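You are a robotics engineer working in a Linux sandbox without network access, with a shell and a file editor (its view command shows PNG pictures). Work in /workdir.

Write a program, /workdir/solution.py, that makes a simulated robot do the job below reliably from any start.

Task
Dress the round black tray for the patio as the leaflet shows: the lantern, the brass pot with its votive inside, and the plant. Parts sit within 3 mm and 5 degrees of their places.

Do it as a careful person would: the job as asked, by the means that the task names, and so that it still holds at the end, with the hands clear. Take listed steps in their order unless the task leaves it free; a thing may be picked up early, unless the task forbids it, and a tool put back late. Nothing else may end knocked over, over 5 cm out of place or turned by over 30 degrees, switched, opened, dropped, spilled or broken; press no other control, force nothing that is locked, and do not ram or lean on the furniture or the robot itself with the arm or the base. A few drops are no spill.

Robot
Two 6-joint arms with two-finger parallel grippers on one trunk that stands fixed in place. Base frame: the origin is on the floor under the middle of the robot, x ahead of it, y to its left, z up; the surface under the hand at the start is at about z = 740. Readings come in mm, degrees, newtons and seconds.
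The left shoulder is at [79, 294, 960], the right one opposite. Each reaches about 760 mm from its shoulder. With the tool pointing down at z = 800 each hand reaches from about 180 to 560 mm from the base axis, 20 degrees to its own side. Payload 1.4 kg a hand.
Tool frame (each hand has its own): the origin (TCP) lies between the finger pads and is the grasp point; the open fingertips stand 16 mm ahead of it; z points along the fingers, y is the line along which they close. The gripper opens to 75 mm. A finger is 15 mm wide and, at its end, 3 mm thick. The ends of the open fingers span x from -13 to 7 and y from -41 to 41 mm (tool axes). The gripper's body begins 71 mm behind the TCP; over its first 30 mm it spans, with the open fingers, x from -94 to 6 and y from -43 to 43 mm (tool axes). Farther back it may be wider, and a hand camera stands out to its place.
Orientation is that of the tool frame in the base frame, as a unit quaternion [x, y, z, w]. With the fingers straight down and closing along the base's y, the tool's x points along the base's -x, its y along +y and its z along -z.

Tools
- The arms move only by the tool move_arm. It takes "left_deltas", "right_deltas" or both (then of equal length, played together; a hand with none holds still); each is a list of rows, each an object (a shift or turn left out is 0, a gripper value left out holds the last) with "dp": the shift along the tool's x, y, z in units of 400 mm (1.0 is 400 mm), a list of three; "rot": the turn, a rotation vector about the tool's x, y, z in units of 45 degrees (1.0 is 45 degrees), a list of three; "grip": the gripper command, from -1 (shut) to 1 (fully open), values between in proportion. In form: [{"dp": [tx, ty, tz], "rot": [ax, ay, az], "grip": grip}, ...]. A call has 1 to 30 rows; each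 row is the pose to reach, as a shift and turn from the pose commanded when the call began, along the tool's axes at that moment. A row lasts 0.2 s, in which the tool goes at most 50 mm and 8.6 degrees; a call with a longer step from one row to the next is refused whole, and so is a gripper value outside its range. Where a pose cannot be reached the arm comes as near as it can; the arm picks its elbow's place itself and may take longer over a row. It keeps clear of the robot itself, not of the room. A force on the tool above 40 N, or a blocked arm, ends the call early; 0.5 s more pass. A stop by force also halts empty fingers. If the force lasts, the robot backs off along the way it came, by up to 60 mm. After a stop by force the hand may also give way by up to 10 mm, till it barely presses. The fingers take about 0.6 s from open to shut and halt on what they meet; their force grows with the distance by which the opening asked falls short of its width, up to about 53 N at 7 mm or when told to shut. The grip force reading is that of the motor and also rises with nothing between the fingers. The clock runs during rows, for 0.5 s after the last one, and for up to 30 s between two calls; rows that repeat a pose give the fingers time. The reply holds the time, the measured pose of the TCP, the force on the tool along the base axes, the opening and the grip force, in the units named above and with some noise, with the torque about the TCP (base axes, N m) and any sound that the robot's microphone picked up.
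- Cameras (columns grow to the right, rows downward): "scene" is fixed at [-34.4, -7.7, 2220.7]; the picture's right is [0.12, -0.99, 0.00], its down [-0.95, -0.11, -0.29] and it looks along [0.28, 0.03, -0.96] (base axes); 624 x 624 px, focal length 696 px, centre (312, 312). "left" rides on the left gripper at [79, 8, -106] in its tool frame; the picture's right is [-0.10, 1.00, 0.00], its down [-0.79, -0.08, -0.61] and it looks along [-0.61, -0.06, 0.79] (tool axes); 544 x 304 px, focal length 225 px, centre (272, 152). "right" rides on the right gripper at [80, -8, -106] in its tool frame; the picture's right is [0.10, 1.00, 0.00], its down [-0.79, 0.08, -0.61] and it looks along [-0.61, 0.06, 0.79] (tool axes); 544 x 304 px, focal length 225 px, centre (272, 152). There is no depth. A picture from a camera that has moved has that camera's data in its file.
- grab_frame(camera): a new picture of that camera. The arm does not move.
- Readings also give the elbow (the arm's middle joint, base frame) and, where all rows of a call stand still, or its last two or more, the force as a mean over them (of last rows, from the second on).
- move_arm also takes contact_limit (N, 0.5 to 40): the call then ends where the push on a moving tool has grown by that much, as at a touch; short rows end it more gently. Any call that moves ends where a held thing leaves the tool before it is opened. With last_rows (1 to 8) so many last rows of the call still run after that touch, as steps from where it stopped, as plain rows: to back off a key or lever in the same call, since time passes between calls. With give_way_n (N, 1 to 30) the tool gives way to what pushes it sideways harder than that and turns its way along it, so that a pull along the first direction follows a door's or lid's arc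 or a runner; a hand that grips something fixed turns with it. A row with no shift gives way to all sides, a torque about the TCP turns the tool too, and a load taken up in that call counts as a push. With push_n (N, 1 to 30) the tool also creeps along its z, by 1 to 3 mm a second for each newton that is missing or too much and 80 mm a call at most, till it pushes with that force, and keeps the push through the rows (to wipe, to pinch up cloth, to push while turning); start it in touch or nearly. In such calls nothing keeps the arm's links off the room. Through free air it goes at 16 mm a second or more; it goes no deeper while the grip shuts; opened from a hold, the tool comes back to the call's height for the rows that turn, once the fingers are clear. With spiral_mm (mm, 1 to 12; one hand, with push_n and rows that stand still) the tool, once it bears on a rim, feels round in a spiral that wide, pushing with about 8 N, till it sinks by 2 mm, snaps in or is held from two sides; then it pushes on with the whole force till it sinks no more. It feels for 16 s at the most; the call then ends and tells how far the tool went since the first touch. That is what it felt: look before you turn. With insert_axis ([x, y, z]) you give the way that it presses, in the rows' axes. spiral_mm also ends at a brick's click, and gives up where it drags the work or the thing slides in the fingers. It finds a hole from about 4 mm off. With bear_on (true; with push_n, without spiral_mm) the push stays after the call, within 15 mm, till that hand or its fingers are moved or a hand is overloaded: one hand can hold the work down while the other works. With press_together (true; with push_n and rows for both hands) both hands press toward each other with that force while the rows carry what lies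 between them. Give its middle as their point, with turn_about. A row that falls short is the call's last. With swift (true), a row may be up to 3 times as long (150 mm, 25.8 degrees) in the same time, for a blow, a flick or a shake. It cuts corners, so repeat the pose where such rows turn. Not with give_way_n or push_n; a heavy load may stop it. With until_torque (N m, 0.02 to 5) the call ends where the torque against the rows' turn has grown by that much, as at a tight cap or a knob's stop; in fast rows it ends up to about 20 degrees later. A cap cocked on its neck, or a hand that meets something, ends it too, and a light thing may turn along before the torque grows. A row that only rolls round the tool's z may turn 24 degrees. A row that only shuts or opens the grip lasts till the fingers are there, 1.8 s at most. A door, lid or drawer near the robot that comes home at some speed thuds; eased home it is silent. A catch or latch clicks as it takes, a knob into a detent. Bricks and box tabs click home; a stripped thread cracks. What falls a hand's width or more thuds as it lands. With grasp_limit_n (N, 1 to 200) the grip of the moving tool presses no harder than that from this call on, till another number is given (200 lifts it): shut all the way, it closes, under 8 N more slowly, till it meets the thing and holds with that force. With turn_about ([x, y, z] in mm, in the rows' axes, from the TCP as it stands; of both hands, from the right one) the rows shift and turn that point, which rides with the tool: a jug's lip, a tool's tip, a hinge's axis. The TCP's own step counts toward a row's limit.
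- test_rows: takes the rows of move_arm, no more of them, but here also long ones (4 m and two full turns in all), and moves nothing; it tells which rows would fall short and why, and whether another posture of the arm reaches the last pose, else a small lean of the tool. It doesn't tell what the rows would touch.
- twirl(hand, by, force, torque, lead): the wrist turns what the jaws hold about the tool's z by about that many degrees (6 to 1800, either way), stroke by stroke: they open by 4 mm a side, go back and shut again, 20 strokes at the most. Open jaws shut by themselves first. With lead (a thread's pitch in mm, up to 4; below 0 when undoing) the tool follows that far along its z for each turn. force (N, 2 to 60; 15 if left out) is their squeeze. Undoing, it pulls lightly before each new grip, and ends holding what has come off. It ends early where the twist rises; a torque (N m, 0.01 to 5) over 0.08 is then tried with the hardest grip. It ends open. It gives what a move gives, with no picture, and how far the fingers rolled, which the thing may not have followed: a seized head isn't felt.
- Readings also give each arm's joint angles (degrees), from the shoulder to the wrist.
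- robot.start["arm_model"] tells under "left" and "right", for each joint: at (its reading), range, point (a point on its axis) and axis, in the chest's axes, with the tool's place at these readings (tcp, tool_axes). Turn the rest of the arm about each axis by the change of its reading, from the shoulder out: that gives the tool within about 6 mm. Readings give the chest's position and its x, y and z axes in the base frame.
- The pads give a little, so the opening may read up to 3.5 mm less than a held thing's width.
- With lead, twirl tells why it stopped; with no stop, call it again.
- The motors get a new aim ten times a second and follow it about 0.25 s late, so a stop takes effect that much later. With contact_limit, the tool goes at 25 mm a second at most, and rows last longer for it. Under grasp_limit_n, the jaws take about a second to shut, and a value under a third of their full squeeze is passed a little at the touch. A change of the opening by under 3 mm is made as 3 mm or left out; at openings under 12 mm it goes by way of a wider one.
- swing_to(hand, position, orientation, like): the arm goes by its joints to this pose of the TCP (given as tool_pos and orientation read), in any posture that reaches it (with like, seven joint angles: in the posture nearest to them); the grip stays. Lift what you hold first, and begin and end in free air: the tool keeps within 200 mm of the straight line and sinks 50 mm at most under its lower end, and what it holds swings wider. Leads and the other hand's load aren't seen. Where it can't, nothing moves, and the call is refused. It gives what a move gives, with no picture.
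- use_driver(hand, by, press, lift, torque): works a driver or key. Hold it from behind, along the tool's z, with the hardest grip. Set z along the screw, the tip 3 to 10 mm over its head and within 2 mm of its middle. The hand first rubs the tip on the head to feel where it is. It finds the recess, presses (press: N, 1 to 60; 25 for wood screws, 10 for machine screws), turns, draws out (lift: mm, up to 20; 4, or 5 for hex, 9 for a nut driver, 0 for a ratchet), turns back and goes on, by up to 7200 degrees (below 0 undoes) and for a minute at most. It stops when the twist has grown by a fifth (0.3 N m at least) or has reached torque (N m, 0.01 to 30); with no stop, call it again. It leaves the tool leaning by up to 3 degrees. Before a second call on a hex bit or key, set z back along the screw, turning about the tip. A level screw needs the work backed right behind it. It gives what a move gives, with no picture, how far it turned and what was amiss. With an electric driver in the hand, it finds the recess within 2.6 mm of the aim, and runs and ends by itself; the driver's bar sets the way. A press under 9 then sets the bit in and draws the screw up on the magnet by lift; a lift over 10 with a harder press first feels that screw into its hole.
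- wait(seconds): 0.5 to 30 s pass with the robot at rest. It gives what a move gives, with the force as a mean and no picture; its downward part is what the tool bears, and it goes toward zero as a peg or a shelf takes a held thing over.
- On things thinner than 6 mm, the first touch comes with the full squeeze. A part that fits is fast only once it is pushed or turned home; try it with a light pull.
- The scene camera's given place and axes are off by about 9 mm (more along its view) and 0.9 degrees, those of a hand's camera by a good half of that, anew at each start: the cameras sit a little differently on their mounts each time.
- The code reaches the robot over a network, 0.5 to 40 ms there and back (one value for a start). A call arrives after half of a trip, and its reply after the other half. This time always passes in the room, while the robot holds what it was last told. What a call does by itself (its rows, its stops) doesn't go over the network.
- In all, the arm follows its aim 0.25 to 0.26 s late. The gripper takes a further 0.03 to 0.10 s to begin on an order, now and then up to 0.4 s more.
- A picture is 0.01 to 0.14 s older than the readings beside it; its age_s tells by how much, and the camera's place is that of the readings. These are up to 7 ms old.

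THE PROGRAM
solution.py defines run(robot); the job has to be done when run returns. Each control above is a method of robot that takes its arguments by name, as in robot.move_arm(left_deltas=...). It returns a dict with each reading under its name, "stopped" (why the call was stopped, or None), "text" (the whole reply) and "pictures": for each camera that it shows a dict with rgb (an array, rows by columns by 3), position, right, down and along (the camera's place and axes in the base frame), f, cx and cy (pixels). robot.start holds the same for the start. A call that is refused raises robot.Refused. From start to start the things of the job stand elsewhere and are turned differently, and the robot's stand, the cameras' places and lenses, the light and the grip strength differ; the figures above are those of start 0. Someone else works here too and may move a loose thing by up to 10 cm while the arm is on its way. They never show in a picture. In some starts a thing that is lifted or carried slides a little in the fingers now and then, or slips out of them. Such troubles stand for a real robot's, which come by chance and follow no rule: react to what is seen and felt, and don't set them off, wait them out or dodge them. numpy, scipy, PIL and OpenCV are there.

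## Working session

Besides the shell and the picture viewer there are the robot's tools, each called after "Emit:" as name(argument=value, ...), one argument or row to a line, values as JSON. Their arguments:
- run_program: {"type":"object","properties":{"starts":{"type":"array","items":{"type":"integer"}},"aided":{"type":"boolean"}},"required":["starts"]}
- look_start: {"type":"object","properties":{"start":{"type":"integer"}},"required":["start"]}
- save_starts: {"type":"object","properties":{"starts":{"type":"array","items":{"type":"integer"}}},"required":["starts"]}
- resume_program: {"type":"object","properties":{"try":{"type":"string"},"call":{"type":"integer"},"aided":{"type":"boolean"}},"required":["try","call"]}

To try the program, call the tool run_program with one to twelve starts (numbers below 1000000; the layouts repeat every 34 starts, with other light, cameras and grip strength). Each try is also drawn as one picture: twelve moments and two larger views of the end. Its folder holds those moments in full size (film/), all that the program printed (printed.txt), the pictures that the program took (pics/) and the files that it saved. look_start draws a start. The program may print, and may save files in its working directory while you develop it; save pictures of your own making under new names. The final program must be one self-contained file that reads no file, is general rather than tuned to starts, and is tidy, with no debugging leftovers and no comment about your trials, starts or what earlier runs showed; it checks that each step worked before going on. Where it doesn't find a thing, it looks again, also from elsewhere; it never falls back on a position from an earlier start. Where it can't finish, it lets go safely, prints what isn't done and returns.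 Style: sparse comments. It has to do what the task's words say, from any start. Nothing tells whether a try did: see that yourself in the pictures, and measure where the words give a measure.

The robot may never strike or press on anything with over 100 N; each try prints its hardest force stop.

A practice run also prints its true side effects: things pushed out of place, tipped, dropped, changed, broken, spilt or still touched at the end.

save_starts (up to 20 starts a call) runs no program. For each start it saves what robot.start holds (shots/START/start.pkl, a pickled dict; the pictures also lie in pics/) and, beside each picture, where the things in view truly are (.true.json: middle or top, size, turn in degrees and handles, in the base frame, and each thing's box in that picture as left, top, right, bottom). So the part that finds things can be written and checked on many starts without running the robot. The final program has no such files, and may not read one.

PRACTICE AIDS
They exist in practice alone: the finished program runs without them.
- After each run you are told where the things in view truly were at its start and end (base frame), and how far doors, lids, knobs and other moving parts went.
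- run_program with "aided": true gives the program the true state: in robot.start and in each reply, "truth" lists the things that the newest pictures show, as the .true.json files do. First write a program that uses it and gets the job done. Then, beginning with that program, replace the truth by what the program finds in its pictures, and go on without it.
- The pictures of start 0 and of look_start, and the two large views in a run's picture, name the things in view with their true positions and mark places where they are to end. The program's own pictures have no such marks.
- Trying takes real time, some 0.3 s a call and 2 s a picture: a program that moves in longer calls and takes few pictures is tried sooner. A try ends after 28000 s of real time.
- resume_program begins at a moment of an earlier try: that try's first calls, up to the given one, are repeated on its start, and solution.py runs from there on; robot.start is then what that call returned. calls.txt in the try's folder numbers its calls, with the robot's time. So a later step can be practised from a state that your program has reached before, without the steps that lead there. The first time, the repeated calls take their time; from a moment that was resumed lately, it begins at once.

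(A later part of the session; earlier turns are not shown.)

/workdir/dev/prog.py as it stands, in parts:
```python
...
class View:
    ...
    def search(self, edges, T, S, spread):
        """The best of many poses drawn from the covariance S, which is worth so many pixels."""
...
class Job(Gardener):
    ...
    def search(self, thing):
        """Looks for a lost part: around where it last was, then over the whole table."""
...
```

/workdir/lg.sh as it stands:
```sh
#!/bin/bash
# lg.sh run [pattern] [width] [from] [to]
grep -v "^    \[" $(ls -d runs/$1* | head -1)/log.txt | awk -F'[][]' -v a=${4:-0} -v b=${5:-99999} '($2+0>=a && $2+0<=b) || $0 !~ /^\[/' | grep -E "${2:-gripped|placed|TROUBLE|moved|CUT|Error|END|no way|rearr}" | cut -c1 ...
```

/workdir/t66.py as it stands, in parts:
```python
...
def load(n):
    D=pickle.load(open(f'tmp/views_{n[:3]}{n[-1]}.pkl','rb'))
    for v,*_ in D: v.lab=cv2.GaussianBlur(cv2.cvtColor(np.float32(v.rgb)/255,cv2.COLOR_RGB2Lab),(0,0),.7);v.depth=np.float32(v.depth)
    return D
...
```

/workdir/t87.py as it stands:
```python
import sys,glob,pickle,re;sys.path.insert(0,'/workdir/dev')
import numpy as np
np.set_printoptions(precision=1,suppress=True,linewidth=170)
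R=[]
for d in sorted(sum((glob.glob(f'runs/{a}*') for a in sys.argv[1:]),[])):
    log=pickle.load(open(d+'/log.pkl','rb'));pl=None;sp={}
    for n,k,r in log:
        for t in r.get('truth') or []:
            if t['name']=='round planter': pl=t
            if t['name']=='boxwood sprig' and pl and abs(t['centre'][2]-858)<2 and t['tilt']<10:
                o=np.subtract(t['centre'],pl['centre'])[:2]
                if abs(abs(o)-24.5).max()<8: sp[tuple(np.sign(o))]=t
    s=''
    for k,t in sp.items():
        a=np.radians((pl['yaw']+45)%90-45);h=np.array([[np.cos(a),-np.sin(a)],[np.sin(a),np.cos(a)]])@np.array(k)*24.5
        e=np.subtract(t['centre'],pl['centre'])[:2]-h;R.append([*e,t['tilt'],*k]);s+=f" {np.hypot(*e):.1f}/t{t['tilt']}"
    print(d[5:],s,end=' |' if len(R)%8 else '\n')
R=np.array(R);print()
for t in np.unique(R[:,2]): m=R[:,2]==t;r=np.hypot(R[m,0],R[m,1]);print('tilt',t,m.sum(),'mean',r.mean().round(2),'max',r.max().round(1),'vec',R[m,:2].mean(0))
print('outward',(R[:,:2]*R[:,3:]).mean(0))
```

Emit:
run_program(
  starts=[128,129,130,131,132,133,134,127,136,140],
  aided=true,
)

```text
start 128: the program ran to its end; ended at 1180 s after 642 calls; force stops 0; side effects: none; picture: runs/027_start128/film.png
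truly, at the start (base frame, mm): round tray middle [436.0, 6.0, 750.0], turned -91.0 degrees; lantern base middle [355.0, 260.0, 754.0], turned 82.0 degrees; battery candle middle [529.0, 212.0, 785.0], turned 4.0 degrees; lattice sleeve middle [537.0, 422.0, 815.0], turned 155.0 degrees; lantern lid middle [264.0, 407.0, 761.0], turned -89.0 degrees; brass pot middle [292.0, -253.0, 771.0], turned -60.0 degrees; scented votive middle [487.0, 287.0, 762.0], turned 147.0 degrees; pot lid middle [292.0, -486.0, 762.0], turned -161.0 degrees; round planter middle [455.0, -260.0, 789.0], turned -90.0 degrees; boxwood sprig middle [349.0, -364.0, 762.0], turned 10.0 degrees; boxwood sprig middle [681.0, -311.0, 762.0], turned -119.0 degrees; boxwood sprig middle [623.0, -439.0, 762.0], turned -102.0 degrees; boxwood sprig middle [432.0, -521.0, 762.0], turned -116.0 degrees; face panel middle [330.0, -670.0, 756.0], turned -90.0 degrees; panel rest middle [330.0, -670.0, 746.0], turned -90.0 degrees; sprig block middle [460.0, -410.0, 760.0], turned -90.0 degrees
truly, at the end (base frame, mm): round tray middle [436.0, 6.0, 750.0], turned -91.0 degrees; lantern base middle [506.0, 55.0, 759.0], turned 133.0 degrees; lattice sleeve middle [506.0, 54.0, 827.0], turned 120.0 degrees; lantern lid middle [506.0, 54.0, 916.0], turned -179.0 degrees; brass pot middle [359.0, 42.0, 776.0], turned -58.0 degrees; pot lid middle [359.0, 41.0, 822.0], turned -68.0 degrees; round planter middle [445.0, -79.0, 794.0], turned -90.0 degrees; boxwood sprig middle [469.0, -54.0, 858.0], turned 107.0 degrees; boxwood sprig middle [422.0, -56.0, 858.0], turned 85.0 degrees; boxwood sprig middle [468.0, -103.0, 858.0], turned 176.0 degrees; boxwood sprig middle [421.0, -103.0, 858.0], turned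 116.0 degrees; face panel middle [330.0, -670.0, 756.0], turned -90.0 degrees; time plate middle [370.0, 645.0, 758.0], turned -90.0 degrees; panel rest middle [330.0, -670.0, 746.0], turned -90.0 degrees; day plate middle [435.0, 620.0, 758.0], turned -90.0 degrees; sprig block middle [462.0, -408.0, 760.0], turned -90.0 degrees
The tray is dressed.

start 129: the program ran to its end; ended at 1069 s after 581 calls; force stops 0; side effects: none; picture: runs/027_start129/film.png
truly, at the start (base frame, mm): round tray middle [338.0, -65.0, 750.0], turned -89.0 degrees; lantern base middle [260.0, 207.0, 754.0], turned -86.0 degrees; battery candle middle [397.0, 214.0, 785.0], turned 44.0 degrees; lattice sleeve middle [486.0, 364.0, 815.0], turned -156.0 degrees; lantern lid middle [281.0, 355.0, 761.0], turned -94.0 degrees; brass pot middle [224.0, -340.0, 771.0], turned 75.0 degrees; scented votive middle [444.0, 143.0, 762.0], turned -85.0 degrees; pot lid middle [224.0, -482.0, 762.0], turned -174.0 degrees; round planter middle [405.0, -310.0, 789.0], turned -90.0 degrees; boxwood sprig middle [413.0, -504.0, 802.0], turned 138.0 degrees; boxwood sprig middle [439.0, -416.0, 815.0], turned -77.0 degrees; boxwood sprig middle [551.0, -335.0, 762.0], turned -31.0 degrees; boxwood sprig middle [586.0, -531.0, 762.0], turned -40.0 degrees; sprig block middle [407.0, -466.0, 760.0], turned -77.0 degrees; tray leaflet middle [632.0, 36.0, 873.0], turned -90.0 degrees
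truly, at the end (base frame, mm): round tray middle [338.0, -65.0, 750.0], turned -89.0 degrees; lantern base middle [408.0, -16.0, 759.0], turned -86.0 degrees; battery candle middle [407.0, -16.0, 797.0], turned 17.0 degrees; lattice sleeve middle [408.0, -17.0, 827.0], turned 143.0 degrees; lantern lid middle [408.0, -16.0, 916.0], turned -174.0 degrees; brass pot middle [262.0, -30.0, 776.0], turned 95.0 degrees; pot lid middle [262.0, -29.0, 822.0], turned -58.0 degrees; round planter middle [345.0, -152.0, 794.0], turned -90.0 degrees; boxwood sprig middle [321.0, -127.0, 858.0], turned 75.0 degrees; boxwood sprig middle [368.0, -127.0, 858.0], turned 15.0 degrees; boxwood sprig middle [370.0, -175.0, 858.0], turned 174.0 degrees; boxwood sprig middle [740.0, -631.0, 763.0], turned -32.0 degrees; time plate middle [320.0, 595.0, 758.0], turned -90.0 degrees; face panel middle [280.0, -720.0, 756.0], turned -90.0 degrees; day plate middle [385.0, 570.0, 758.0], turned -90.0 degrees; panel rest middle [280.0, -720.0, 746.0], turned -90.0 degrees
Stopped: no sprig is within reach.
Not in place: sprig.

start 130: the program ran to its end; ended at 1125 s after 600 calls; force stops 0; side effects: none; picture: runs/027_start130/film.png
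truly, at the start (base frame, mm): round tray middle [364.0, 39.0, 750.0], turned -86.0 degrees; lantern base middle [277.0, 305.0, 754.0], turned -95.0 degrees; battery candle middle [489.0, 311.0, 785.0], turned 152.0 degrees; lattice sleeve middle [402.0, 455.0, 815.0], turned -69.0 degrees; lantern lid middle [216.0, 443.0, 761.0], turned -91.0 degrees; brass pot middle [222.0, -235.0, 771.0], turned -88.0 degrees; scented votive middle [409.0, 339.0, 762.0], turned -137.0 degrees; pot lid middle [220.0, -398.0, 762.0], turned -100.0 degrees; round planter middle [404.0, -218.0, 789.0], turned -89.0 degrees; boxwood sprig middle [544.0, -339.0, 763.0], turned -97.0 degrees; boxwood sprig middle [344.0, -442.0, 762.0], turned -106.0 degrees; boxwood sprig middle [444.0, -473.0, 763.0], turned 100.0 degrees; boxwood sprig middle [641.0, -186.0, 762.0], turned -136.0 degrees; sprig block middle [418.0, -353.0, 760.0], turned -84.0 degrees; face panel middle [280.0, -620.0, 756.0], turned -90.0 degrees; panel rest middle [280.0, -620.0, 746.0], turned -90.0 degrees
truly, at the end (base frame, mm): round tray middle [364.0, 39.0, 750.0], turned -86.0 degrees; lantern base middle [434.0, 88.0, 759.0], turned -95.0 degrees; lattice sleeve middle [433.0, 87.0, 827.0], turned -119.0 degrees; lantern lid middle [433.0, 88.0, 916.0], turned -111.0 degrees; brass pot middle [287.0, 75.0, 776.0], turned -50.0 degrees; pot lid middle [287.0, 74.0, 822.0], turned -100.0 degrees; round planter middle [372.0, -46.0, 794.0], turned -90.0 degrees; boxwood sprig middle [346.0, -24.0, 858.0], turned 36.0 degrees; boxwood sprig middle [398.0, -24.0, 858.0], turned 76.0 degrees; boxwood sprig middle [398.0, -71.0, 858.0], turned -128.0 degrees; boxwood sprig middle [349.0, -71.0, 858.0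], turned -64.0 degrees; face panel middle [280.0, -620.0, 756.0], turned -90.0 degrees; panel rest middle [280.0, -620.0, 746.0], turned -90.0 degrees; time plate middle [320.0, 695.0, 758.0], turned -90.0 degrees; day plate middle [385.0, 670.0, 758.0], turned -90.0 degrees; letterbox hatch middle [420.0, -620.0, 753.0], turned -90.0 degrees
The tray is dressed.

start 131: the program ran to its end; ended at 1365 s after 739 calls; force stops 0; side effects: none; picture: runs/027_start131/film.png
truly, at the start (base frame, mm): round tray middle [324.0, -9.0, 750.0], turned -92.0 degrees; lantern base middle [224.0, 245.0, 754.0], turned 180.0 degrees; battery candle middle [335.0, 305.0, 785.0], turned -86.0 degrees; lattice sleeve middle [498.0, 379.0, 815.0], turned 58.0 degrees; lantern lid middle [216.0, 413.0, 761.0], turned -13.0 degrees; brass pot middle [228.0, -260.0, 771.0], turned -86.0 degrees; scented votive middle [519.0, 199.0, 762.0], turned 165.0 degrees; pot lid middle [244.0, -399.0, 762.0], turned -88.0 degrees; round planter middle [382.0, -265.0, 789.0], turned -87.0 degrees; boxwood sprig middle [269.0, -519.0, 762.0], turned -110.0 degrees; boxwood sprig middle [524.0, -414.0, 762.0], turned 158.0 degrees; boxwood sprig middle [493.0, -207.0, 762.0], turned -174.0 degrees; boxwood sprig middle [450.0, -450.0, 815.0], turned -90.0 degrees; sprig block middle [410.0, -410.0, 760.0], turned -90.0 degrees; tray leaflet middle [698.0, 6.0, 873.0], turned -94.0 degrees
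truly, at the end (base frame, mm): round tray middle [324.0, -9.0, 750.0], turned -92.0 degrees; lantern base middle [394.0, 40.0, 759.0], turned -142.0 degrees; lattice sleeve middle [394.0, 40.0, 827.0], turned 3.0 degrees; lantern lid middle [394.0, 39.0, 916.0], turned 8.0 degrees; brass pot middle [248.0, 26.0, 776.0], turned -71.0 degrees; pot lid middle [247.0, 27.0, 822.0], turned 22.0 degrees; round planter middle [339.0, -85.0, 794.0], turned 9.0 degrees; boxwood sprig middle [322.0, -115.0, 858.0], turned 100.0 degrees; boxwood sprig middle [369.0, -105.0, 858.0], turned -171.0 degrees; boxwood sprig middle [313.0, -63.0, 858.0], turned 152.0 degrees; boxwood sprig middle [361.0, -54.0, 858.0], turned -27.0 degrees; face panel middle [280.0, -670.0, 756.0], turned -90.0 degrees; panel rest middle [280.0, -670.0, 746.0], turned -90.0 degrees; time plate middle [320.0, 645.0, 758.0], turned -90.0 degrees; day plate middle [385.0, 620.0, 758.0], turned -90.0 degrees; sprig block middle [410.0, -410.0, 760.0], turned -90.0 degrees
Stopped: the right camera finds no place to look from.
Not in place: planter, sprig.

start 132: the program ran to its end; ended at 1081 s after 580 calls; force stops 0; side effects: pt sprig0 on the floor; picture: runs/027_start132/film.png
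truly, at the start (base frame, mm): round tray middle [345.0, 45.0, 750.0], turned -90.0 degrees; lantern base middle [212.0, 311.0, 754.0], turned -84.0 degrees; battery candle middle [497.0, 429.0, 785.0], turned -118.0 degrees; lattice sleeve middle [403.0, 307.0, 815.0], turned -155.0 degrees; lantern lid middle [286.0, 472.0, 761.0], turned -52.0 degrees; brass pot middle [227.0, -211.0, 771.0], turned -90.0 degrees; scented votive middle [554.0, 293.0, 762.0], turned -135.0 degrees; pot lid middle [222.0, -348.0, 762.0], turned -78.0 degrees; round planter middle [371.0, -214.0, 789.0], turned 104.0 degrees; boxwood sprig middle [344.0, -355.0, 802.0], turned -32.0 degrees; boxwood sprig middle [453.0, -321.0, 815.0], turned -90.0 degrees; boxwood sprig middle [386.0, -467.0, 762.0], turned -55.0 degrees; boxwood sprig middle [641.0, -370.0, 762.0], turned -53.0 degrees; face panel middle [280.0, -620.0, 756.0], turned -90.0 degrees; panel rest middle [280.0, -620.0, 746.0], turned -90.0 degrees; sprig block middle [410.0, -360.0, 760.0], turned -90.0 degrees
truly, at the end (base frame, mm): round tray middle [345.0, 45.0, 750.0], turned -90.0 degrees; lantern base middle [415.0, 93.0, 759.0], turned -96.0 degrees; battery candle middle [414.0, 94.0, 797.0], turned -167.0 degrees; lattice sleeve middle [414.0, 94.0, 827.0], turned 171.0 degrees; lantern lid middle [414.0, 94.0, 916.0], turned -122.0 degrees; brass pot middle [267.0, 81.0, 776.0], turned -56.0 degrees; pot lid middle [267.0, 80.0, 822.0], turned 174.0 degrees; round planter middle [353.0, -41.0, 794.0], turned 180.0 degrees; boxwood sprig middle [376.0, -18.0, 858.0], turned -35.0 degrees; boxwood sprig middle [328.0, -15.0, 858.0], turned 136.0 degrees; boxwood sprig middle [377.0, -65.0, 858.0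], turned 156.0 degrees; face panel middle [280.0, -620.0, 756.0], turned -90.0 degrees; panel rest middle [280.0, -620.0, 746.0], turned -90.0 degrees; day plate middle [385.0, 670.0, 758.0], turned -90.0 degrees; letterbox hatch middle [420.0, -620.0, 753.0], turned -90.0 degrees; sprig block middle [411.0, -361.0, 760.0], turned -91.0 degrees
Stopped: the right camera finds no place to look from.
Not in place: sprig.

start 133: the program ran to its end; ended at 1090 s after 579 calls; force stops 0; side effects: none; picture: runs/027_start133/film.png
truly, at the start (base frame, mm): round tray middle [395.0, 145.0, 750.0], turned -90.0 degrees; lantern base middle [292.0, 409.0, 754.0], turned -97.0 degrees; battery candle middle [462.0, 368.0, 785.0], turned -27.0 degrees; lattice sleeve middle [519.0, 515.0, 815.0], turned -180.0 degrees; lantern lid middle [314.0, 568.0, 761.0], turned 97.0 degrees; brass pot middle [303.0, -122.0, 771.0], turned -87.0 degrees; scented votive middle [548.0, 399.0, 762.0], turned 31.0 degrees; pot lid middle [304.0, -293.0, 762.0], turned 92.0 degrees; round planter middle [453.0, -120.0, 789.0], turned -83.0 degrees; boxwood sprig middle [598.0, -325.0, 763.0], turned -4.0 degrees; boxwood sprig middle [636.0, -223.0, 763.0], turned -135.0 degrees; boxwood sprig middle [686.0, -138.0, 762.0], turned -162.0 degrees; boxwood sprig middle [552.0, -445.0, 763.0], turned 10.0 degrees; face panel middle [330.0, -520.0, 756.0], turned -90.0 degrees; panel rest middle [330.0, -520.0, 746.0], turned -90.0 degrees; letterbox hatch middle [470.0, -520.0, 753.0], turned -90.0 degrees
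truly, at the end (base frame, mm): round tray middle [395.0, 145.0, 750.0], turned -90.0 degrees; lantern base middle [465.0, 194.0, 759.0], turned -137.0 degrees; lattice sleeve middle [465.0, 194.0, 827.0], turned 135.0 degrees; lantern lid middle [464.0, 194.0, 916.0], turned 37.0 degrees; brass pot middle [318.0, 181.0, 776.0], turned -41.0 degrees; pot lid middle [318.0, 182.0, 822.0], turned 132.0 degrees; round planter middle [402.0, 61.0, 794.0], turned -90.0 degrees; boxwood sprig middle [424.0, 83.0, 858.0], turned 129.0 degrees; boxwood sprig middle [376.0, 86.0, 858.0], turned -175.0 degrees; boxwood sprig middle [429.0, 37.0, 858.0], turned 176.0 degrees; boxwood sprig middle [377.0, 34.0, 858.0], turned -114.0 degrees; face panel middle [330.0, -520.0, 756.0], turned -90.0 degrees; panel rest middle [330.0, -520.0, 746.0], turned -90.0 degrees; letterbox hatch middle [470.0, -520.0, 753.0], turned -90.0 degrees; time plate middle [370.0, 795.0, 758.0], turned -90.0 degrees
The tray is dressed.

start 134: the program ran to its end; ended at 1154 s after 655 calls; force stops 0; side effects: none; picture: runs/027_start134/film.png
truly, at the start (base frame, mm): round tray middle [437.0, -22.0, 750.0], turned 92.0 degrees; lantern base middle [316.0, 235.0, 754.0], turned -81.0 degrees; battery candle middle [448.0, 211.0, 785.0], turned 4.0 degrees; lattice sleeve middle [618.0, 359.0, 815.0], turned -17.0 degrees; lantern lid middle [324.0, 409.0, 761.0], turned -78.0 degrees; brass pot middle [293.0, -275.0, 771.0], turned -94.0 degrees; scented votive middle [572.0, 194.0, 762.0], turned 100.0 degrees; pot lid middle [286.0, -408.0, 762.0], turned -92.0 degrees; round planter middle [452.0, -271.0, 789.0], turned -88.0 degrees; boxwood sprig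 middle [559.0, -469.0, 763.0], turned -143.0 degrees; boxwood sprig middle [700.0, -347.0, 762.0], turned -56.0 degrees; boxwood sprig middle [421.0, -489.0, 802.0], turned 156.0 degrees; boxwood sprig middle [280.0, -508.0, 762.0], turned 139.0 degrees; face panel middle [330.0, -670.0, 756.0], turned -90.0 degrees; panel rest middle [330.0, -670.0, 746.0], turned -90.0 degrees; sprig block middle [439.0, -443.0, 760.0], turned -91.0 degrees
truly, at the end (base frame, mm): round tray middle [437.0, -23.0, 750.0], turned 92.0 degrees; lantern base middle [505.0, 26.0, 759.0], turned -101.0 degrees; lattice sleeve middle [506.0, 27.0, 827.0], turned -51.0 degrees; lantern lid middle [506.0, 27.0, 916.0], turned -137.0 degrees; brass pot middle [359.0, 12.0, 776.0], turned -80.0 degrees; pot lid middle [360.0, 12.0, 822.0], turned -2.0 degrees; round planter middle [446.0, -108.0, 794.0], turned -90.0 degrees; boxwood sprig middle [423.0, -82.0, 858.0], turned 85.0 degrees; boxwood sprig middle [422.0, -132.0, 858.0], turned -64.0 degrees; boxwood sprig middle [470.0, -82.0, 858.0], turned 75.0 degrees; boxwood sprig middle [471.0, -134.0, 858.0], turned -173.0 degrees; face panel middle [330.0, -670.0, 756.0], turned -90.0 degrees; panel rest middle [330.0, -670.0, 746.0], turned -90.0 degrees; time plate middle [370.0, 645.0, 758.0], turned -90.0 degrees; sprig block middle [439.0, -443.0, 760.0], turned -91.0 degrees; day plate middle [435.0, 620.0, 758.0], turned -90.0 degrees
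The tray is dressed.

start 127: the program ran to its end; ended at 1379 s after 720 calls; force stops 0; side effects: none; picture: runs/027_start127/film.png
truly, at the start (base frame, mm): round tray middle [324.0, -47.0, 750.0], turned -88.0 degrees; lantern base middle [245.0, 200.0, 754.0], turned -90.0 degrees; battery candle middle [499.0, 273.0, 785.0], turned 74.0 degrees; lattice sleeve middle [385.0, 223.0, 815.0], turned 11.0 degrees; lantern lid middle [238.0, 359.0, 761.0], turned -81.0 degrees; brass pot middle [250.0, -309.0, 771.0], turned 163.0 degrees; scented votive middle [509.0, 378.0, 762.0], turned -113.0 degrees; pot lid middle [244.0, -523.0, 762.0], turned -31.0 degrees; round planter middle [398.0, -311.0, 789.0], turned -91.0 degrees; boxwood sprig middle [509.0, -538.0, 762.0], turned 91.0 degrees; boxwood sprig middle [601.0, -423.0, 762.0], turned -64.0 degrees; boxwood sprig middle [389.0, -559.0, 762.0], turned 44.0 degrees; boxwood sprig middle [507.0, -294.0, 762.0], turned -129.0 degrees; sprig block middle [410.0, -460.0, 760.0], turned -90.0 degrees; face panel middle [280.0, -720.0, 756.0], turned -90.0 degrees; panel rest middle [280.0, -720.0, 746.0], turned -90.0 degrees
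truly, at the end (base frame, mm): round tray middle [324.0, -47.0, 750.0], turned -88.0 degrees; lantern base middle [395.0, 2.0, 759.0], turned -160.0 degrees; lattice sleeve middle [395.0, 2.0, 827.0], turned -21.0 degrees; lantern lid middle [395.0, 2.0, 916.0], turned 169.0 degrees; brass pot middle [249.0, -11.0, 776.0], turned -166.0 degrees; pot lid middle [250.0, -12.0, 822.0], turned 90.0 degrees; round planter middle [336.0, -127.0, 794.0], turned -92.0 degrees; boxwood sprig middle [363.0, -106.0, 858.0], turned 104.0 degrees; boxwood sprig middle [314.0, -100.0, 858.0], turned 145.0 degrees; boxwood sprig middle [312.0, -149.0, 858.0], turned 138.0 degrees; boxwood sprig middle [361.0, -155.0, 858.0], turned 180.0 degrees; time plate middle [320.0, 595.0, 758.0], turned -90.0 degrees; day plate middle [385.0, 570.0, 758.0], turned -90.0 degrees; face panel middle [280.0, -720.0, 756.0], turned -90.0 degrees; sprig block middle [410.0, -460.0, 760.0], turned -90.0 degrees; panel rest middle [280.0, -720.0, 746.0], turned -90.0 degrees
Not in place: planter.

start 136: the program ran to its end; ended at 1161 s after 621 calls; force stops 0; side effects: none; picture: runs/027_start136/film.png
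truly, at the start (base frame, mm): round tray middle [345.0, 45.0, 750.0], turned -90.0 degrees; lantern base middle [237.0, 296.0, 754.0], turned -89.0 degrees; battery candle middle [556.0, 369.0, 785.0], turned -37.0 degrees; lattice sleeve middle [396.0, 442.0, 815.0], turned -142.0 degrees; lantern lid middle [202.0, 462.0, 761.0], turned -90.0 degrees; brass pot middle [224.0, -193.0, 771.0], turned 2.0 degrees; scented votive middle [368.0, 277.0, 762.0], turned 28.0 degrees; pot lid middle [239.0, -432.0, 762.0], turned -163.0 degrees; round planter middle [368.0, -211.0, 789.0], turned -21.0 degrees; boxwood sprig middle [594.0, -375.0, 763.0], turned 6.0 degrees; boxwood sprig middle [574.0, -221.0, 762.0], turned 127.0 degrees; boxwood sprig middle [203.0, -292.0, 762.0], turned 39.0 degrees; boxwood sprig middle [528.0, -315.0, 763.0], turned -135.0 degrees; sprig block middle [410.0, -360.0, 760.0], turned -90.0 degrees; tray leaflet middle [675.0, 59.0, 873.0], turned -91.0 degrees
truly, at the end (base frame, mm): round tray middle [345.0, 45.0, 750.0], turned -90.0 degrees; lantern base middle [414.0, 95.0, 759.0], turned -79.0 degrees; lattice sleeve middle [414.0, 94.0, 827.0], turned 159.0 degrees; lantern lid middle [414.0, 94.0, 916.0], turned 170.0 degrees; brass pot middle [269.0, 80.0, 776.0], turned 29.0 degrees; pot lid middle [267.0, 80.0, 822.0], turned -42.0 degrees; round planter middle [352.0, -40.0, 794.0], turned 0.0 degrees; boxwood sprig middle [376.0, -64.0, 858.0], turned 115.0 degrees; boxwood sprig middle [328.0, -64.0, 858.0], turned 145.0 degrees; boxwood sprig middle [379.0, -16.0, 858.0], turned 141.0 degrees; boxwood sprig middle [329.0, -13.0, 858.0], turned 123.0 degrees; face panel middle [280.0, -620.0, 756.0], turned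 -90.0 degrees; panel rest middle [280.0, -620.0, 746.0], turned -90.0 degrees; time plate middle [320.0, 695.0, 758.0], turned -90.0 degrees; day plate middle [385.0, 670.0, 758.0], turned -90.0 degrees; sprig block middle [410.0, -360.0, 760.0], turned -90.0 degrees
The tray is dressed.

start 140: the program ran to its end; ended at 1218 s after 653 calls; force stops 0; side effects: none; picture: runs/027_start140/film.png
truly, at the start (base frame, mm): round tray middle [474.0, -41.0, 750.0], turned -95.0 degrees; lantern base middle [351.0, 216.0, 754.0], turned 90.0 degrees; battery candle middle [460.0, 206.0, 785.0], turned 110.0 degrees; lattice sleeve middle [662.0, 261.0, 815.0], turned -117.0 degrees; lantern lid middle [365.0, 397.0, 761.0], turned -104.0 degrees; brass pot middle [301.0, -309.0, 771.0], turned -88.0 degrees; scented votive middle [491.0, 280.0, 762.0], turned 133.0 degrees; pot lid middle [332.0, -474.0, 762.0], turned 18.0 degrees; round planter middle [490.0, -305.0, 789.0], turned -87.0 degrees; boxwood sprig middle [515.0, -485.0, 803.0], turned -47.0 degrees; boxwood sprig middle [632.0, -304.0, 762.0], turned -153.0 degrees; boxwood sprig middle [690.0, -458.0, 763.0], turned 174.0 degrees; boxwood sprig middle [628.0, -519.0, 763.0], turned -17.0 degrees; sprig block middle [507.0, -465.0, 760.0], turned -86.0 degrees; face panel middle [380.0, -720.0, 756.0], turned -90.0 degrees; panel rest middle [380.0, -720.0, 746.0], turned -90.0 degrees
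truly, at the end (base frame, mm): round tray middle [474.0, -41.0, 750.0], turned -95.0 degrees; lantern base middle [543.0, 8.0, 759.0], turned 80.0 degrees; lattice sleeve middle [544.0, 7.0, 827.0], turned -149.0 degrees; lantern lid middle [544.0, 7.0, 916.0], turned -154.0 degrees; brass pot middle [397.0, -4.0, 776.0], turned -48.0 degrees; pot lid middle [397.0, -6.0, 822.0], turned 88.0 degrees; round planter middle [481.0, -126.0, 794.0], turned -90.0 degrees; boxwood sprig middle [506.0, -150.0, 858.0], turned 48.0 degrees; boxwood sprig middle [505.0, -101.0, 858.0], turned 132.0 degrees; boxwood sprig middle [457.0, -151.0, 858.0], turned -164.0 degrees; boxwood sprig middle [457.0, -101.0, 858.0], turned -7.0 degrees; time plate middle [420.0, 595.0, 758.0], turned -90.0 degrees; face panel middle [380.0, -720.0, 756.0], turned -90.0 degrees; panel rest middle [380.0, -720.0, 746.0], turned -90.0 degrees; day plate middle [485.0, 570.0, 758.0], turned -90.0 degrees
The tray is dressed.
```

```bash
cd /workdir; python acc.py 027 | head -10; for s in 127 128 129 130 131 132 133 134 136 140; do echo "== $s"; ./lg.sh 027_start$s "TROUBLE|CUT|UNST|Error|stand up" 110 | awk '{k=$3 $4 $5 $6 $7 $8; if(k!=p)print; p=k}'; done; python t87.py 027 | tail -7
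```

```text
027_start127   6.6( 4.8)    2.0( 1.8)    1.4( 1.1)    2.2( 1.6)    0.4( 0.5)    1.4( 1.7)    3.2( 2.3)    1.4( 0.9)  
027_start128   1.6( 0.2)    0.1( 0.2)    0.4( 0.4)    1.4( 0.8)    0.7( 0.3)    0.8( 1.3)    0.9( 0.6)    0.8( 1.5)  
027_start129   2.4( 1.6)    1.4( 0.9)    0.4( 0.3)    1.0( 0.8)    0.7( 1.0)    0.8( 0.7)    1.0( 1.2)    0.4( 0.6)  
027_start130   0.7( 0.9)    0.1( 0.4)    0.4( 0.5)    0.9( 0.3)    0.7( 0.3)    1.0( 1.6)    0.9( 0.5)    0.7( 0.8)  
027_start131  11.5(12.5)    1.4( 1.3)    0.4( 0.4)    2.2( 1.5)    0.4( 0.4)    0.4( 0.6)    0.1( 0.5)    0.8( 0.3)  
027_start132   1.4( 0.6)    1.0( 0.4)    0.8( 1.1)    0.9( 0.6)    0.7( 0.8)    0.7( 0.6)    1.3( 1.0)    0.7( 0.6)  
027_start133   0.8( 1.2)    0.1( 0.5)    0.4( 1.2)    0.1( 0.3)    0.4( 1.1)    0.4( 1.6)    1.1( 2.0)    0.7( 1.1)  
027_start134   1.6( 1.5)    1.3( 1.1)    1.6( 0.7)    1.3( 0.8)    1.6( 1.1)    1.4( 1.0)    0.9( 1.1)    1.4( 1.4)  
027_start136   0.5( 0.8)    1.4( 1.2)    1.4( 0.3)    2.2( 1.7)    0.7( 0.4)    0.7( 0.6)    1.3( 0.3)    0.7( 0.4)  
027_start140   0.5( 0.7)    1.1( 1.0)    0.7( 0.5)    1.0( 1.0)    0.7( 0.5)    0.8( 1.7)    0.9( 1.4)    0.8( 1.6)  
== 127
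[483] TROUBLE Trouble('the right arm cannot reach that far')
[484] TROUBLE in recovery the right arm cannot reach that far
== 128
[147] TROUBLE Trouble('the lantern base is not in its place')
== 129
[349] TROUBLE Trouble('the sprig is not where it was')
[552] TROUBLE Trouble('no sprig is within reach')
[580] TROUBLE, the last Trouble('no sprig is within reach') Error Traceback (most recent call last):
== 130
[334] TROUBLE Trouble('no sprig is within reach')
== 131
[63] CUT right stopped in row 15 (right hand): the held thing left the tool; the commanded pose is now the mea
[63] TROUBLE Trouble('the right arm was stopped')
[80] TROUBLE Trouble('the planter is not where it was')
[204] TROUBLE Trouble('the lantern base is not where it was')
[655] TROUBLE Trouble('the sprig is not in the fingers')
[672] TROUBLE Trouble('the fingers are not around the sprig')
[680] TROUBLE Trouble('the sprig is not where it was')
[717] CUT right stopped in row 9 (right hand): the held thing left the tool; the commanded pose is now the mea
[717] TROUBLE Trouble('the right arm was stopped')
[737] TROUBLE Trouble('the right camera finds no place to look from')
[737] TROUBLE, the last Trouble('the right camera finds no place to look from') Error Traceback (most recent c
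== 132
[54] TROUBLE Trouble('the planter is not where it was')
[127] TROUBLE Trouble('the pot is not in its place')
[407] TROUBLE Trouble('the sprig cannot be made out')
[579] TROUBLE Trouble('the right camera finds no place to look from')
[579] TROUBLE, the last Trouble('the right camera finds no place to look from') Error Traceback (most recent c
== 133
== 134
== 136
[147] TROUBLE Trouble('the votive is not where it was')
== 140
[441] TROUBLE Trouble('the sprig is not where it was')
027_start129  1.6/t3 1.6/t1 0.7/t0 |027_start130  2.9/t2 1.6/t0 2.9/t3 1.6/t0 |027_start131  3.4/t3 2.0/t2 2.6/t2 3.9/t4 |027_start132  2.1/t3 0.7/t0 1.6/t0 |027_start133  3.5/t3 2.5/t2 1.6/t2 2.5/t3 |027_start134  1.6/t0 1.6/t2 2.1/t2 0.7/t0 |027_start136  2.5/t3 0.7/t0 2.9/t3 0.7/t0 |027_start140  0.7/t0 0.7/t0 0.7/t0 0.7/t0 |
tilt 0.0 16 mean 0.98 max 1.6 vec [0.1 0.4]
tilt 1.0 1 mean 1.58 max 1.6 vec [0.5 1.5]
tilt 2.0 7 mean 2.19 max 2.9 vec [1.2 0.1]
tilt 3.0 9 mean 2.63 max 3.5 vec [-0.1 -0.2]
tilt 4.0 5 mean 2.89 max 3.9 vec [ 1.9 -1.4]
outward [-0.2  0.1]
```

```bash
cd /workdir && cat > t90.py <<'E'
# planter pose and planted sprigs over the sprig stage
import sys,glob,pickle,re;sys.path.insert(0,'/workdir/dev')
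import numpy as np
for d in sorted(sum((glob.glob(f'runs/{a}*') for a in sys.argv[1:]),[])):
    log=pickle.load(open(d+'/log.pkl','rb'));txt=open(d+'/log.txt').read();rel={int(a):b for a,b in re.findall(r'\[(\d+)\] release (\d+)',txt)}
    t0=int(re.search(r'\[(\d+)\] placed lantern lid',txt)[1]);pl=None;sp={};mv=[]
    for c,(n,k,r) in enumerate(log):
        for t in r.get('truth') or []:
            if t['name']=='round planter':
                if pl and c>t0 and (t['centre'],t['yaw'])!=(pl['centre'],pl['yaw']): mv.append(f"{c}:{np.subtract(t['centre'],pl['centre'])[:2].astype(int)}{t['yaw']-pl['yaw']:.0f}")
                pl=t
            if t['name']=='boxwood sprig' and pl and 856<t['centre'][2]<876 and t['tilt']<10:
                o=np.subtract(t['centre'],pl['centre'])[:2]
                if abs(abs(o)-24.5).max()<8:
                    h=sp.setdefault(tuple(np.sign(o)),[]);tag='W'+rel[c] if c in rel else 'o' if c-2 in rel else 'b' if c-4 in rel else ''
                    if h and h[-1][0]=='b' and tag: tag=''
                    v=('h%d'%(t['centre'][2]-858) if t['centre'][2]>858 else '')+':%d'%t['tilt']
                    if not h or h[-1][1]!=v or (tag and not any(x[0]==tag or x[0][:1]=='W'==tag[:1] for x in h)): h.append((tag,v))
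    print(d[9:],' | '.join(' '.join(f'{a}{v}' for a,v in h) for h in sp.values()),'\n    planter',' '.join(mv))
E
python t90.py 027 026 | cut -c1-230
```

```text
start112 h14:0 :0 | h12:0 :2 :1 | h9:0 :2 | h14:0 :2 
    planter 
start113 h14:0 :1 :0 :1 :0 | h13:0 :3 | h15:1 :2 | h14:0 :2 
    planter 
start118 h13:1 :3 | h14:1 :0 | h13:1 :1 :2 | h14:1 :2 
    planter 
start119 h15:1 :2 :3 | h15:1 :1 :0 :1 :2 | h13:1 :3 :1 :2 | h13:1 :2 :3 
    planter 
start120 h13:0 :2 | h11:0 :2 | h13:1 :3 | h14:0 :0 
    planter 
start122 h13:0 :1 :0 :1 :0 | h13:1 :2 :4 :3 | h14:1 :0 | h13:1 :1 
    planter 
start123 h14:0 :2 | h14:1 :0 :1 :0 :1 :0 :1 :0 | h13:1 :2 :3 | h13:1 :0 
    planter 
start124 h15:1 :2 | h12:0 :2 | h13:0 :0 :2 | h15:1 :0 
    planter 
start126 h16:0 :0 | h15:0 :0 :1 :0 :1 :0 | h12:1 :0 | h14:1 :2 
    planter 
start127 h11:1 :3 | h12:0 :2 | h13:0 :2 | h12:1 :0 
    planter 
start127 h15:1 h1:1 W56h1:1 :3 o:3 b:3 :4 | h13:1 :1 W56:1 :0 o:0 b:0 :2 :3 :4 | h12:0 :0 W50:0 o:0 b:0 :4 | h13:1 :1 W56:1 :0 o:0 b:0 :4 :3 h9:0 :0 :5 :3 
    planter 617:[1 0]1 652:[0 0]-1 654:[-3  2]-3 655:[0 0]-1 658:[-1  2]-1 705:[4 2]2 707:[ 2 -1]1
start128 h15:1 :1 W56:1 o:1 b:1 :0 | h13:0 :1 W50:1 :0 o:0 b:0 | h15:1 :1 W50:1 :4 o:4 b:4 | h15:1 :1 W56:1 :0 o:0 b:0 
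    planter 412:[1 0]0 476:[-1  0]0 480:[1 0]0 552:[-1  0]0 626:[1 0]0
start129 h11:0 :0 W56:0 :3 o:3 b:3 | h12:1 :1 W56:1 o:1 b:1 :0 :1 | h17:1 h2:1 W56h2:1 :0 o:0 b:0 
    planter 
start130 h16:1 h1:1 W56h1:1 :2 o:2 b:2 | h11:0 :0 W50:0 o:0 b:0 | h13:1 :1 W56:1 :3 o:3 b:3 | h12:1 :0 W56:0 o:0 b:0 
    planter 
start131 h15:1 :1 W56:1 :2 o:2 b:2 :0 :2 :3 | h14:1 :0 W56:0 o:0 b:0 :3 :4 :2 | h12:1 :1 W56:1 :0 o:0 b:0 :1 :0 :2 | h14:0 :0 W56:0 o:0 b:0 :2 :4 :3 :2 :4 
    planter 644:[5 4]5 650:[-2  3]1 666:[2 2]2 668:[0 0]1 712:[1 1]1 713:[4 2]4 714:[1 0]0 717:[-2 -4]-4
start132 h13:1 :0 W50:0 :2 o:2 b:2 :3 | h13:0 :0 W56:0 o:0 b:0 | h14:0 :0 W50:0 o:0 b:0 
    planter 
start133 h13:1 :1 W50:1 :3 o:3 b:3 | h14:0 h1:0 W50h1:0 :2 o:2 :0 b:0 :2 | h14:0 :0 W56:0 :2 o:2 b:2 | h14:1 :1 W56:1 :3 o:3 b:3 
    planter 491:[0 1]0
start134 h14:0 :0 W56:0 o:0 b:0 | h14:0 :0 W50:0 :2 o:2 b:2 | h14:1 h1:1 W56h1:1 :0 o:0 b:0 :2 | h13:0 :0 W56:0 o:0 b:0 
    planter 
start136 h13:1 :1 W50:1 :3 o:3 b:3 | h14:0 :0 W56:0 o:0 b:0 | h13:1 :1 W56:1 :0 o:0 b:0 :3 | h14:1 :1 W50:1 :0 o:0 b:0 
    planter 
start140 h15:1 :0 W50:0 o:0 b:0 | h14:0 :0 W50:0 o:0 b:0 | h14:1 :1 W50:1 :0 o:0 b:0 | h11:1 :1 W50:1 :0 o:0 b:0 
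    planter 
```

```bash
cd /workdir && ls && wc -l src/* && cat lg.sh && cat src/h_sprigs*
```

```text
acc.py
build.py
dev
e1.py
e2.py
e3.py
ed.py
lg.sh
mem.sh
pics
rp.py
runs
shots
solution.py
src
start0
t1.py
t10.py
t11.py
t12.py
t13.py
t14.py
t15.py
t16.py
t17.py
t18.py
t19.py
t2.py
t20.py
t21.py
t22.py
t23.py
t24.py
t25.py
t26.py
t27.py
t3.py
t30.py
t31.py
t32.py
t4.py
t40.py
t41.py
t42.py
t43.py
t44.py
t45.py
t46.py
t47.py
t48.py
t5.py
t50.py
t51.py
t52.py
t53.py
t54.py
t55.py
t56.py
t57.py
t58.py
t6.py
t60.py
t61.py
t62.py
t63.py
t64.py
t65.py
t66.py
t67.py
t68.py
t69.py
t7.py
t70.py
t71.py
t72.py
t73.py
t74.py
t75.py
t76.py
t77.py
t78.py
t79.py
t8.py
t80.py
t81.py
t82.py
t83.py
t84.py
t85.py
t86.py
t87.py
t88.py
t89.py
t9.py
t90.py
tab.py
tmp
tools_m.py
v000.jpg
   197 src/a_geom.py
   189 src/b_shapes.py
   232 src/c_arm.py
   238 src/d_vision.py
   345 src/e_scene.py
   190 src/f_plan.py
   383 src/g_hands.py
    92 src/h_sprigs.py
   377 src/i_job.py
  2243 total
#!/bin/bash
# lg.sh run [pattern] [width] [from] [to]
grep -v "^    \[" $(ls -d runs/$1* | head -1)/log.txt | awk -F'[][]' -v a=${4:-0} -v b=${5:-99999} '($2+0>=a && $2+0<=b) || $0 !~ /^\[/' | grep -E "${2:-gripped|placed|TROUBLE|moved|CUT|Error|END|no way|rearr}" | cut -c1-${3:-190}


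# ---------------------------------------------------------------- sprigs

SPRIG_DEPTH = 34.


class Gardener(Hands):
    """Sprigs are planted with a slanted grip on their leaves, while the other hand watches."""

    def holes(self):
        """The planter's holes as seats, the farthest first."""
        seats = [Seat(self.planter, hole - [0, 0, SPRIG_DEPTH], SPRIG_DEPTH, SPRIG_DEPTH + 22) for hole in HOLES]
        return sorted(seats, key=lambda seat: -seat.spot() @ [2, 1, 0])

    def lookouts(self, arm, tool, mouth):
        """Readings for the other arm to watch a hole from, from two sides if there is room."""
        watcher, now = self.other(arm), arm.q
        probes = mouth + np.array([[0, 0, 2], [0, 0, 14], [0, 0, 30]])
        arm.q = arm.solve(self.aim(arm, tool, mouth + [0, 0, 3]))
        posts = [list(itertools.islice(self.viewpoints(watcher, probes, 175, 48, bearing * RAD, row=70), 4)) for bearing in (60, 200, 135)]
        arm.q = now
        return [some for some in posts if some]

    def plant(self, arm, seat):
        """Sets the held sprig into a hole. It is let go only once it has gone well in."""
        sprig, watcher = arm.held, self.other(arm)
        for tool in self.approaches(arm, seat):
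            if posts := self.lookouts(arm, tool, seat.spot() + [0, 0, SPRIG_DEPTH]):
                break
        else:
            raise Trouble('the hole cannot be watched')

        def move(height, aside=0.):
            above = sprig.spot()[Z] - seat.spot()[Z] - SPRIG_DEPTH
            touching = min(height, above) < 2
            if touching and height > max(above, 0):
                arm.glide(shift(z=height + 2 - above) @ arm.tool(), touching=True)
            arm.glide(self.aim(arm, tool, seat.spot() + aside + [0, 0, SPRIG_DEPTH + height]), touching=height < 2)
            if touching:
                self.planter.loosen((.2, .2, 0), (0, 0, .2))
            self.check_load(arm, .15, .7 + touching, self.planter, eye=watcher)
            beside, above = seat.miss(sprig)
            return beside, above - SPRIG_DEPTH

        def enters(depth):
            beside, above = move(-depth)
            return beside < 2.5 and above < 4 - depth

        def take_bearings(mm, degrees):
            self.check_load(arm, mm, degrees, self.planter)
            seen = 0
            for some in posts:
                try:
                    self.go_to_any(watcher, some)
                except Trouble:
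                    continue
                self.check_load(arm, 0, 0, self.planter, eye=watcher)
                seat.miss(sprig)  # dbg
                seen += 1
            if not seen:
                raise Trouble('the hole cannot be watched')
            posts.reverse()

        aside = 7 * unit((seat.spot() - self.planter.spot()) * [1, 1, 0])
        self.go(arm, arm.solve(self.aim(arm, tool, seat.spot() + aside + [0, 0, SPRIG_DEPTH + 32])))
        take_bearings(1, 3)
        move(16, aside)
        for attempt in range(6):
            if attempt > 1:
                move(24)
                take_bearings(1.5, 4)
            move(10)
            for more in (0, .2, .4, .6):
                if move(6)[0] < 1 + more:
                    break
            if enters(9) and enters(21):
                break
        else:
            raise Trouble('the sprig does not go into its hole')
        move(-SPRIG_DEPTH - 1.5)
        sprig.hand_to(None)
        wide = 50 + 6 * self.random.integers(2)  # dbg
        dbg('release', wide)
        arm.grip(wide)
        self.robot.grab_frame(camera=watcher.name)  # dbg
        arm.hold = None
        sprig.put(shift(*seat.spot()), sigmas((1, 1, 3), 3))
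        arm.glide(arm.tool() @ shift(z=-45), 4.)
        view = self.look(watcher, self.planter, sprig)
        self.park(watcher)
        return view
```

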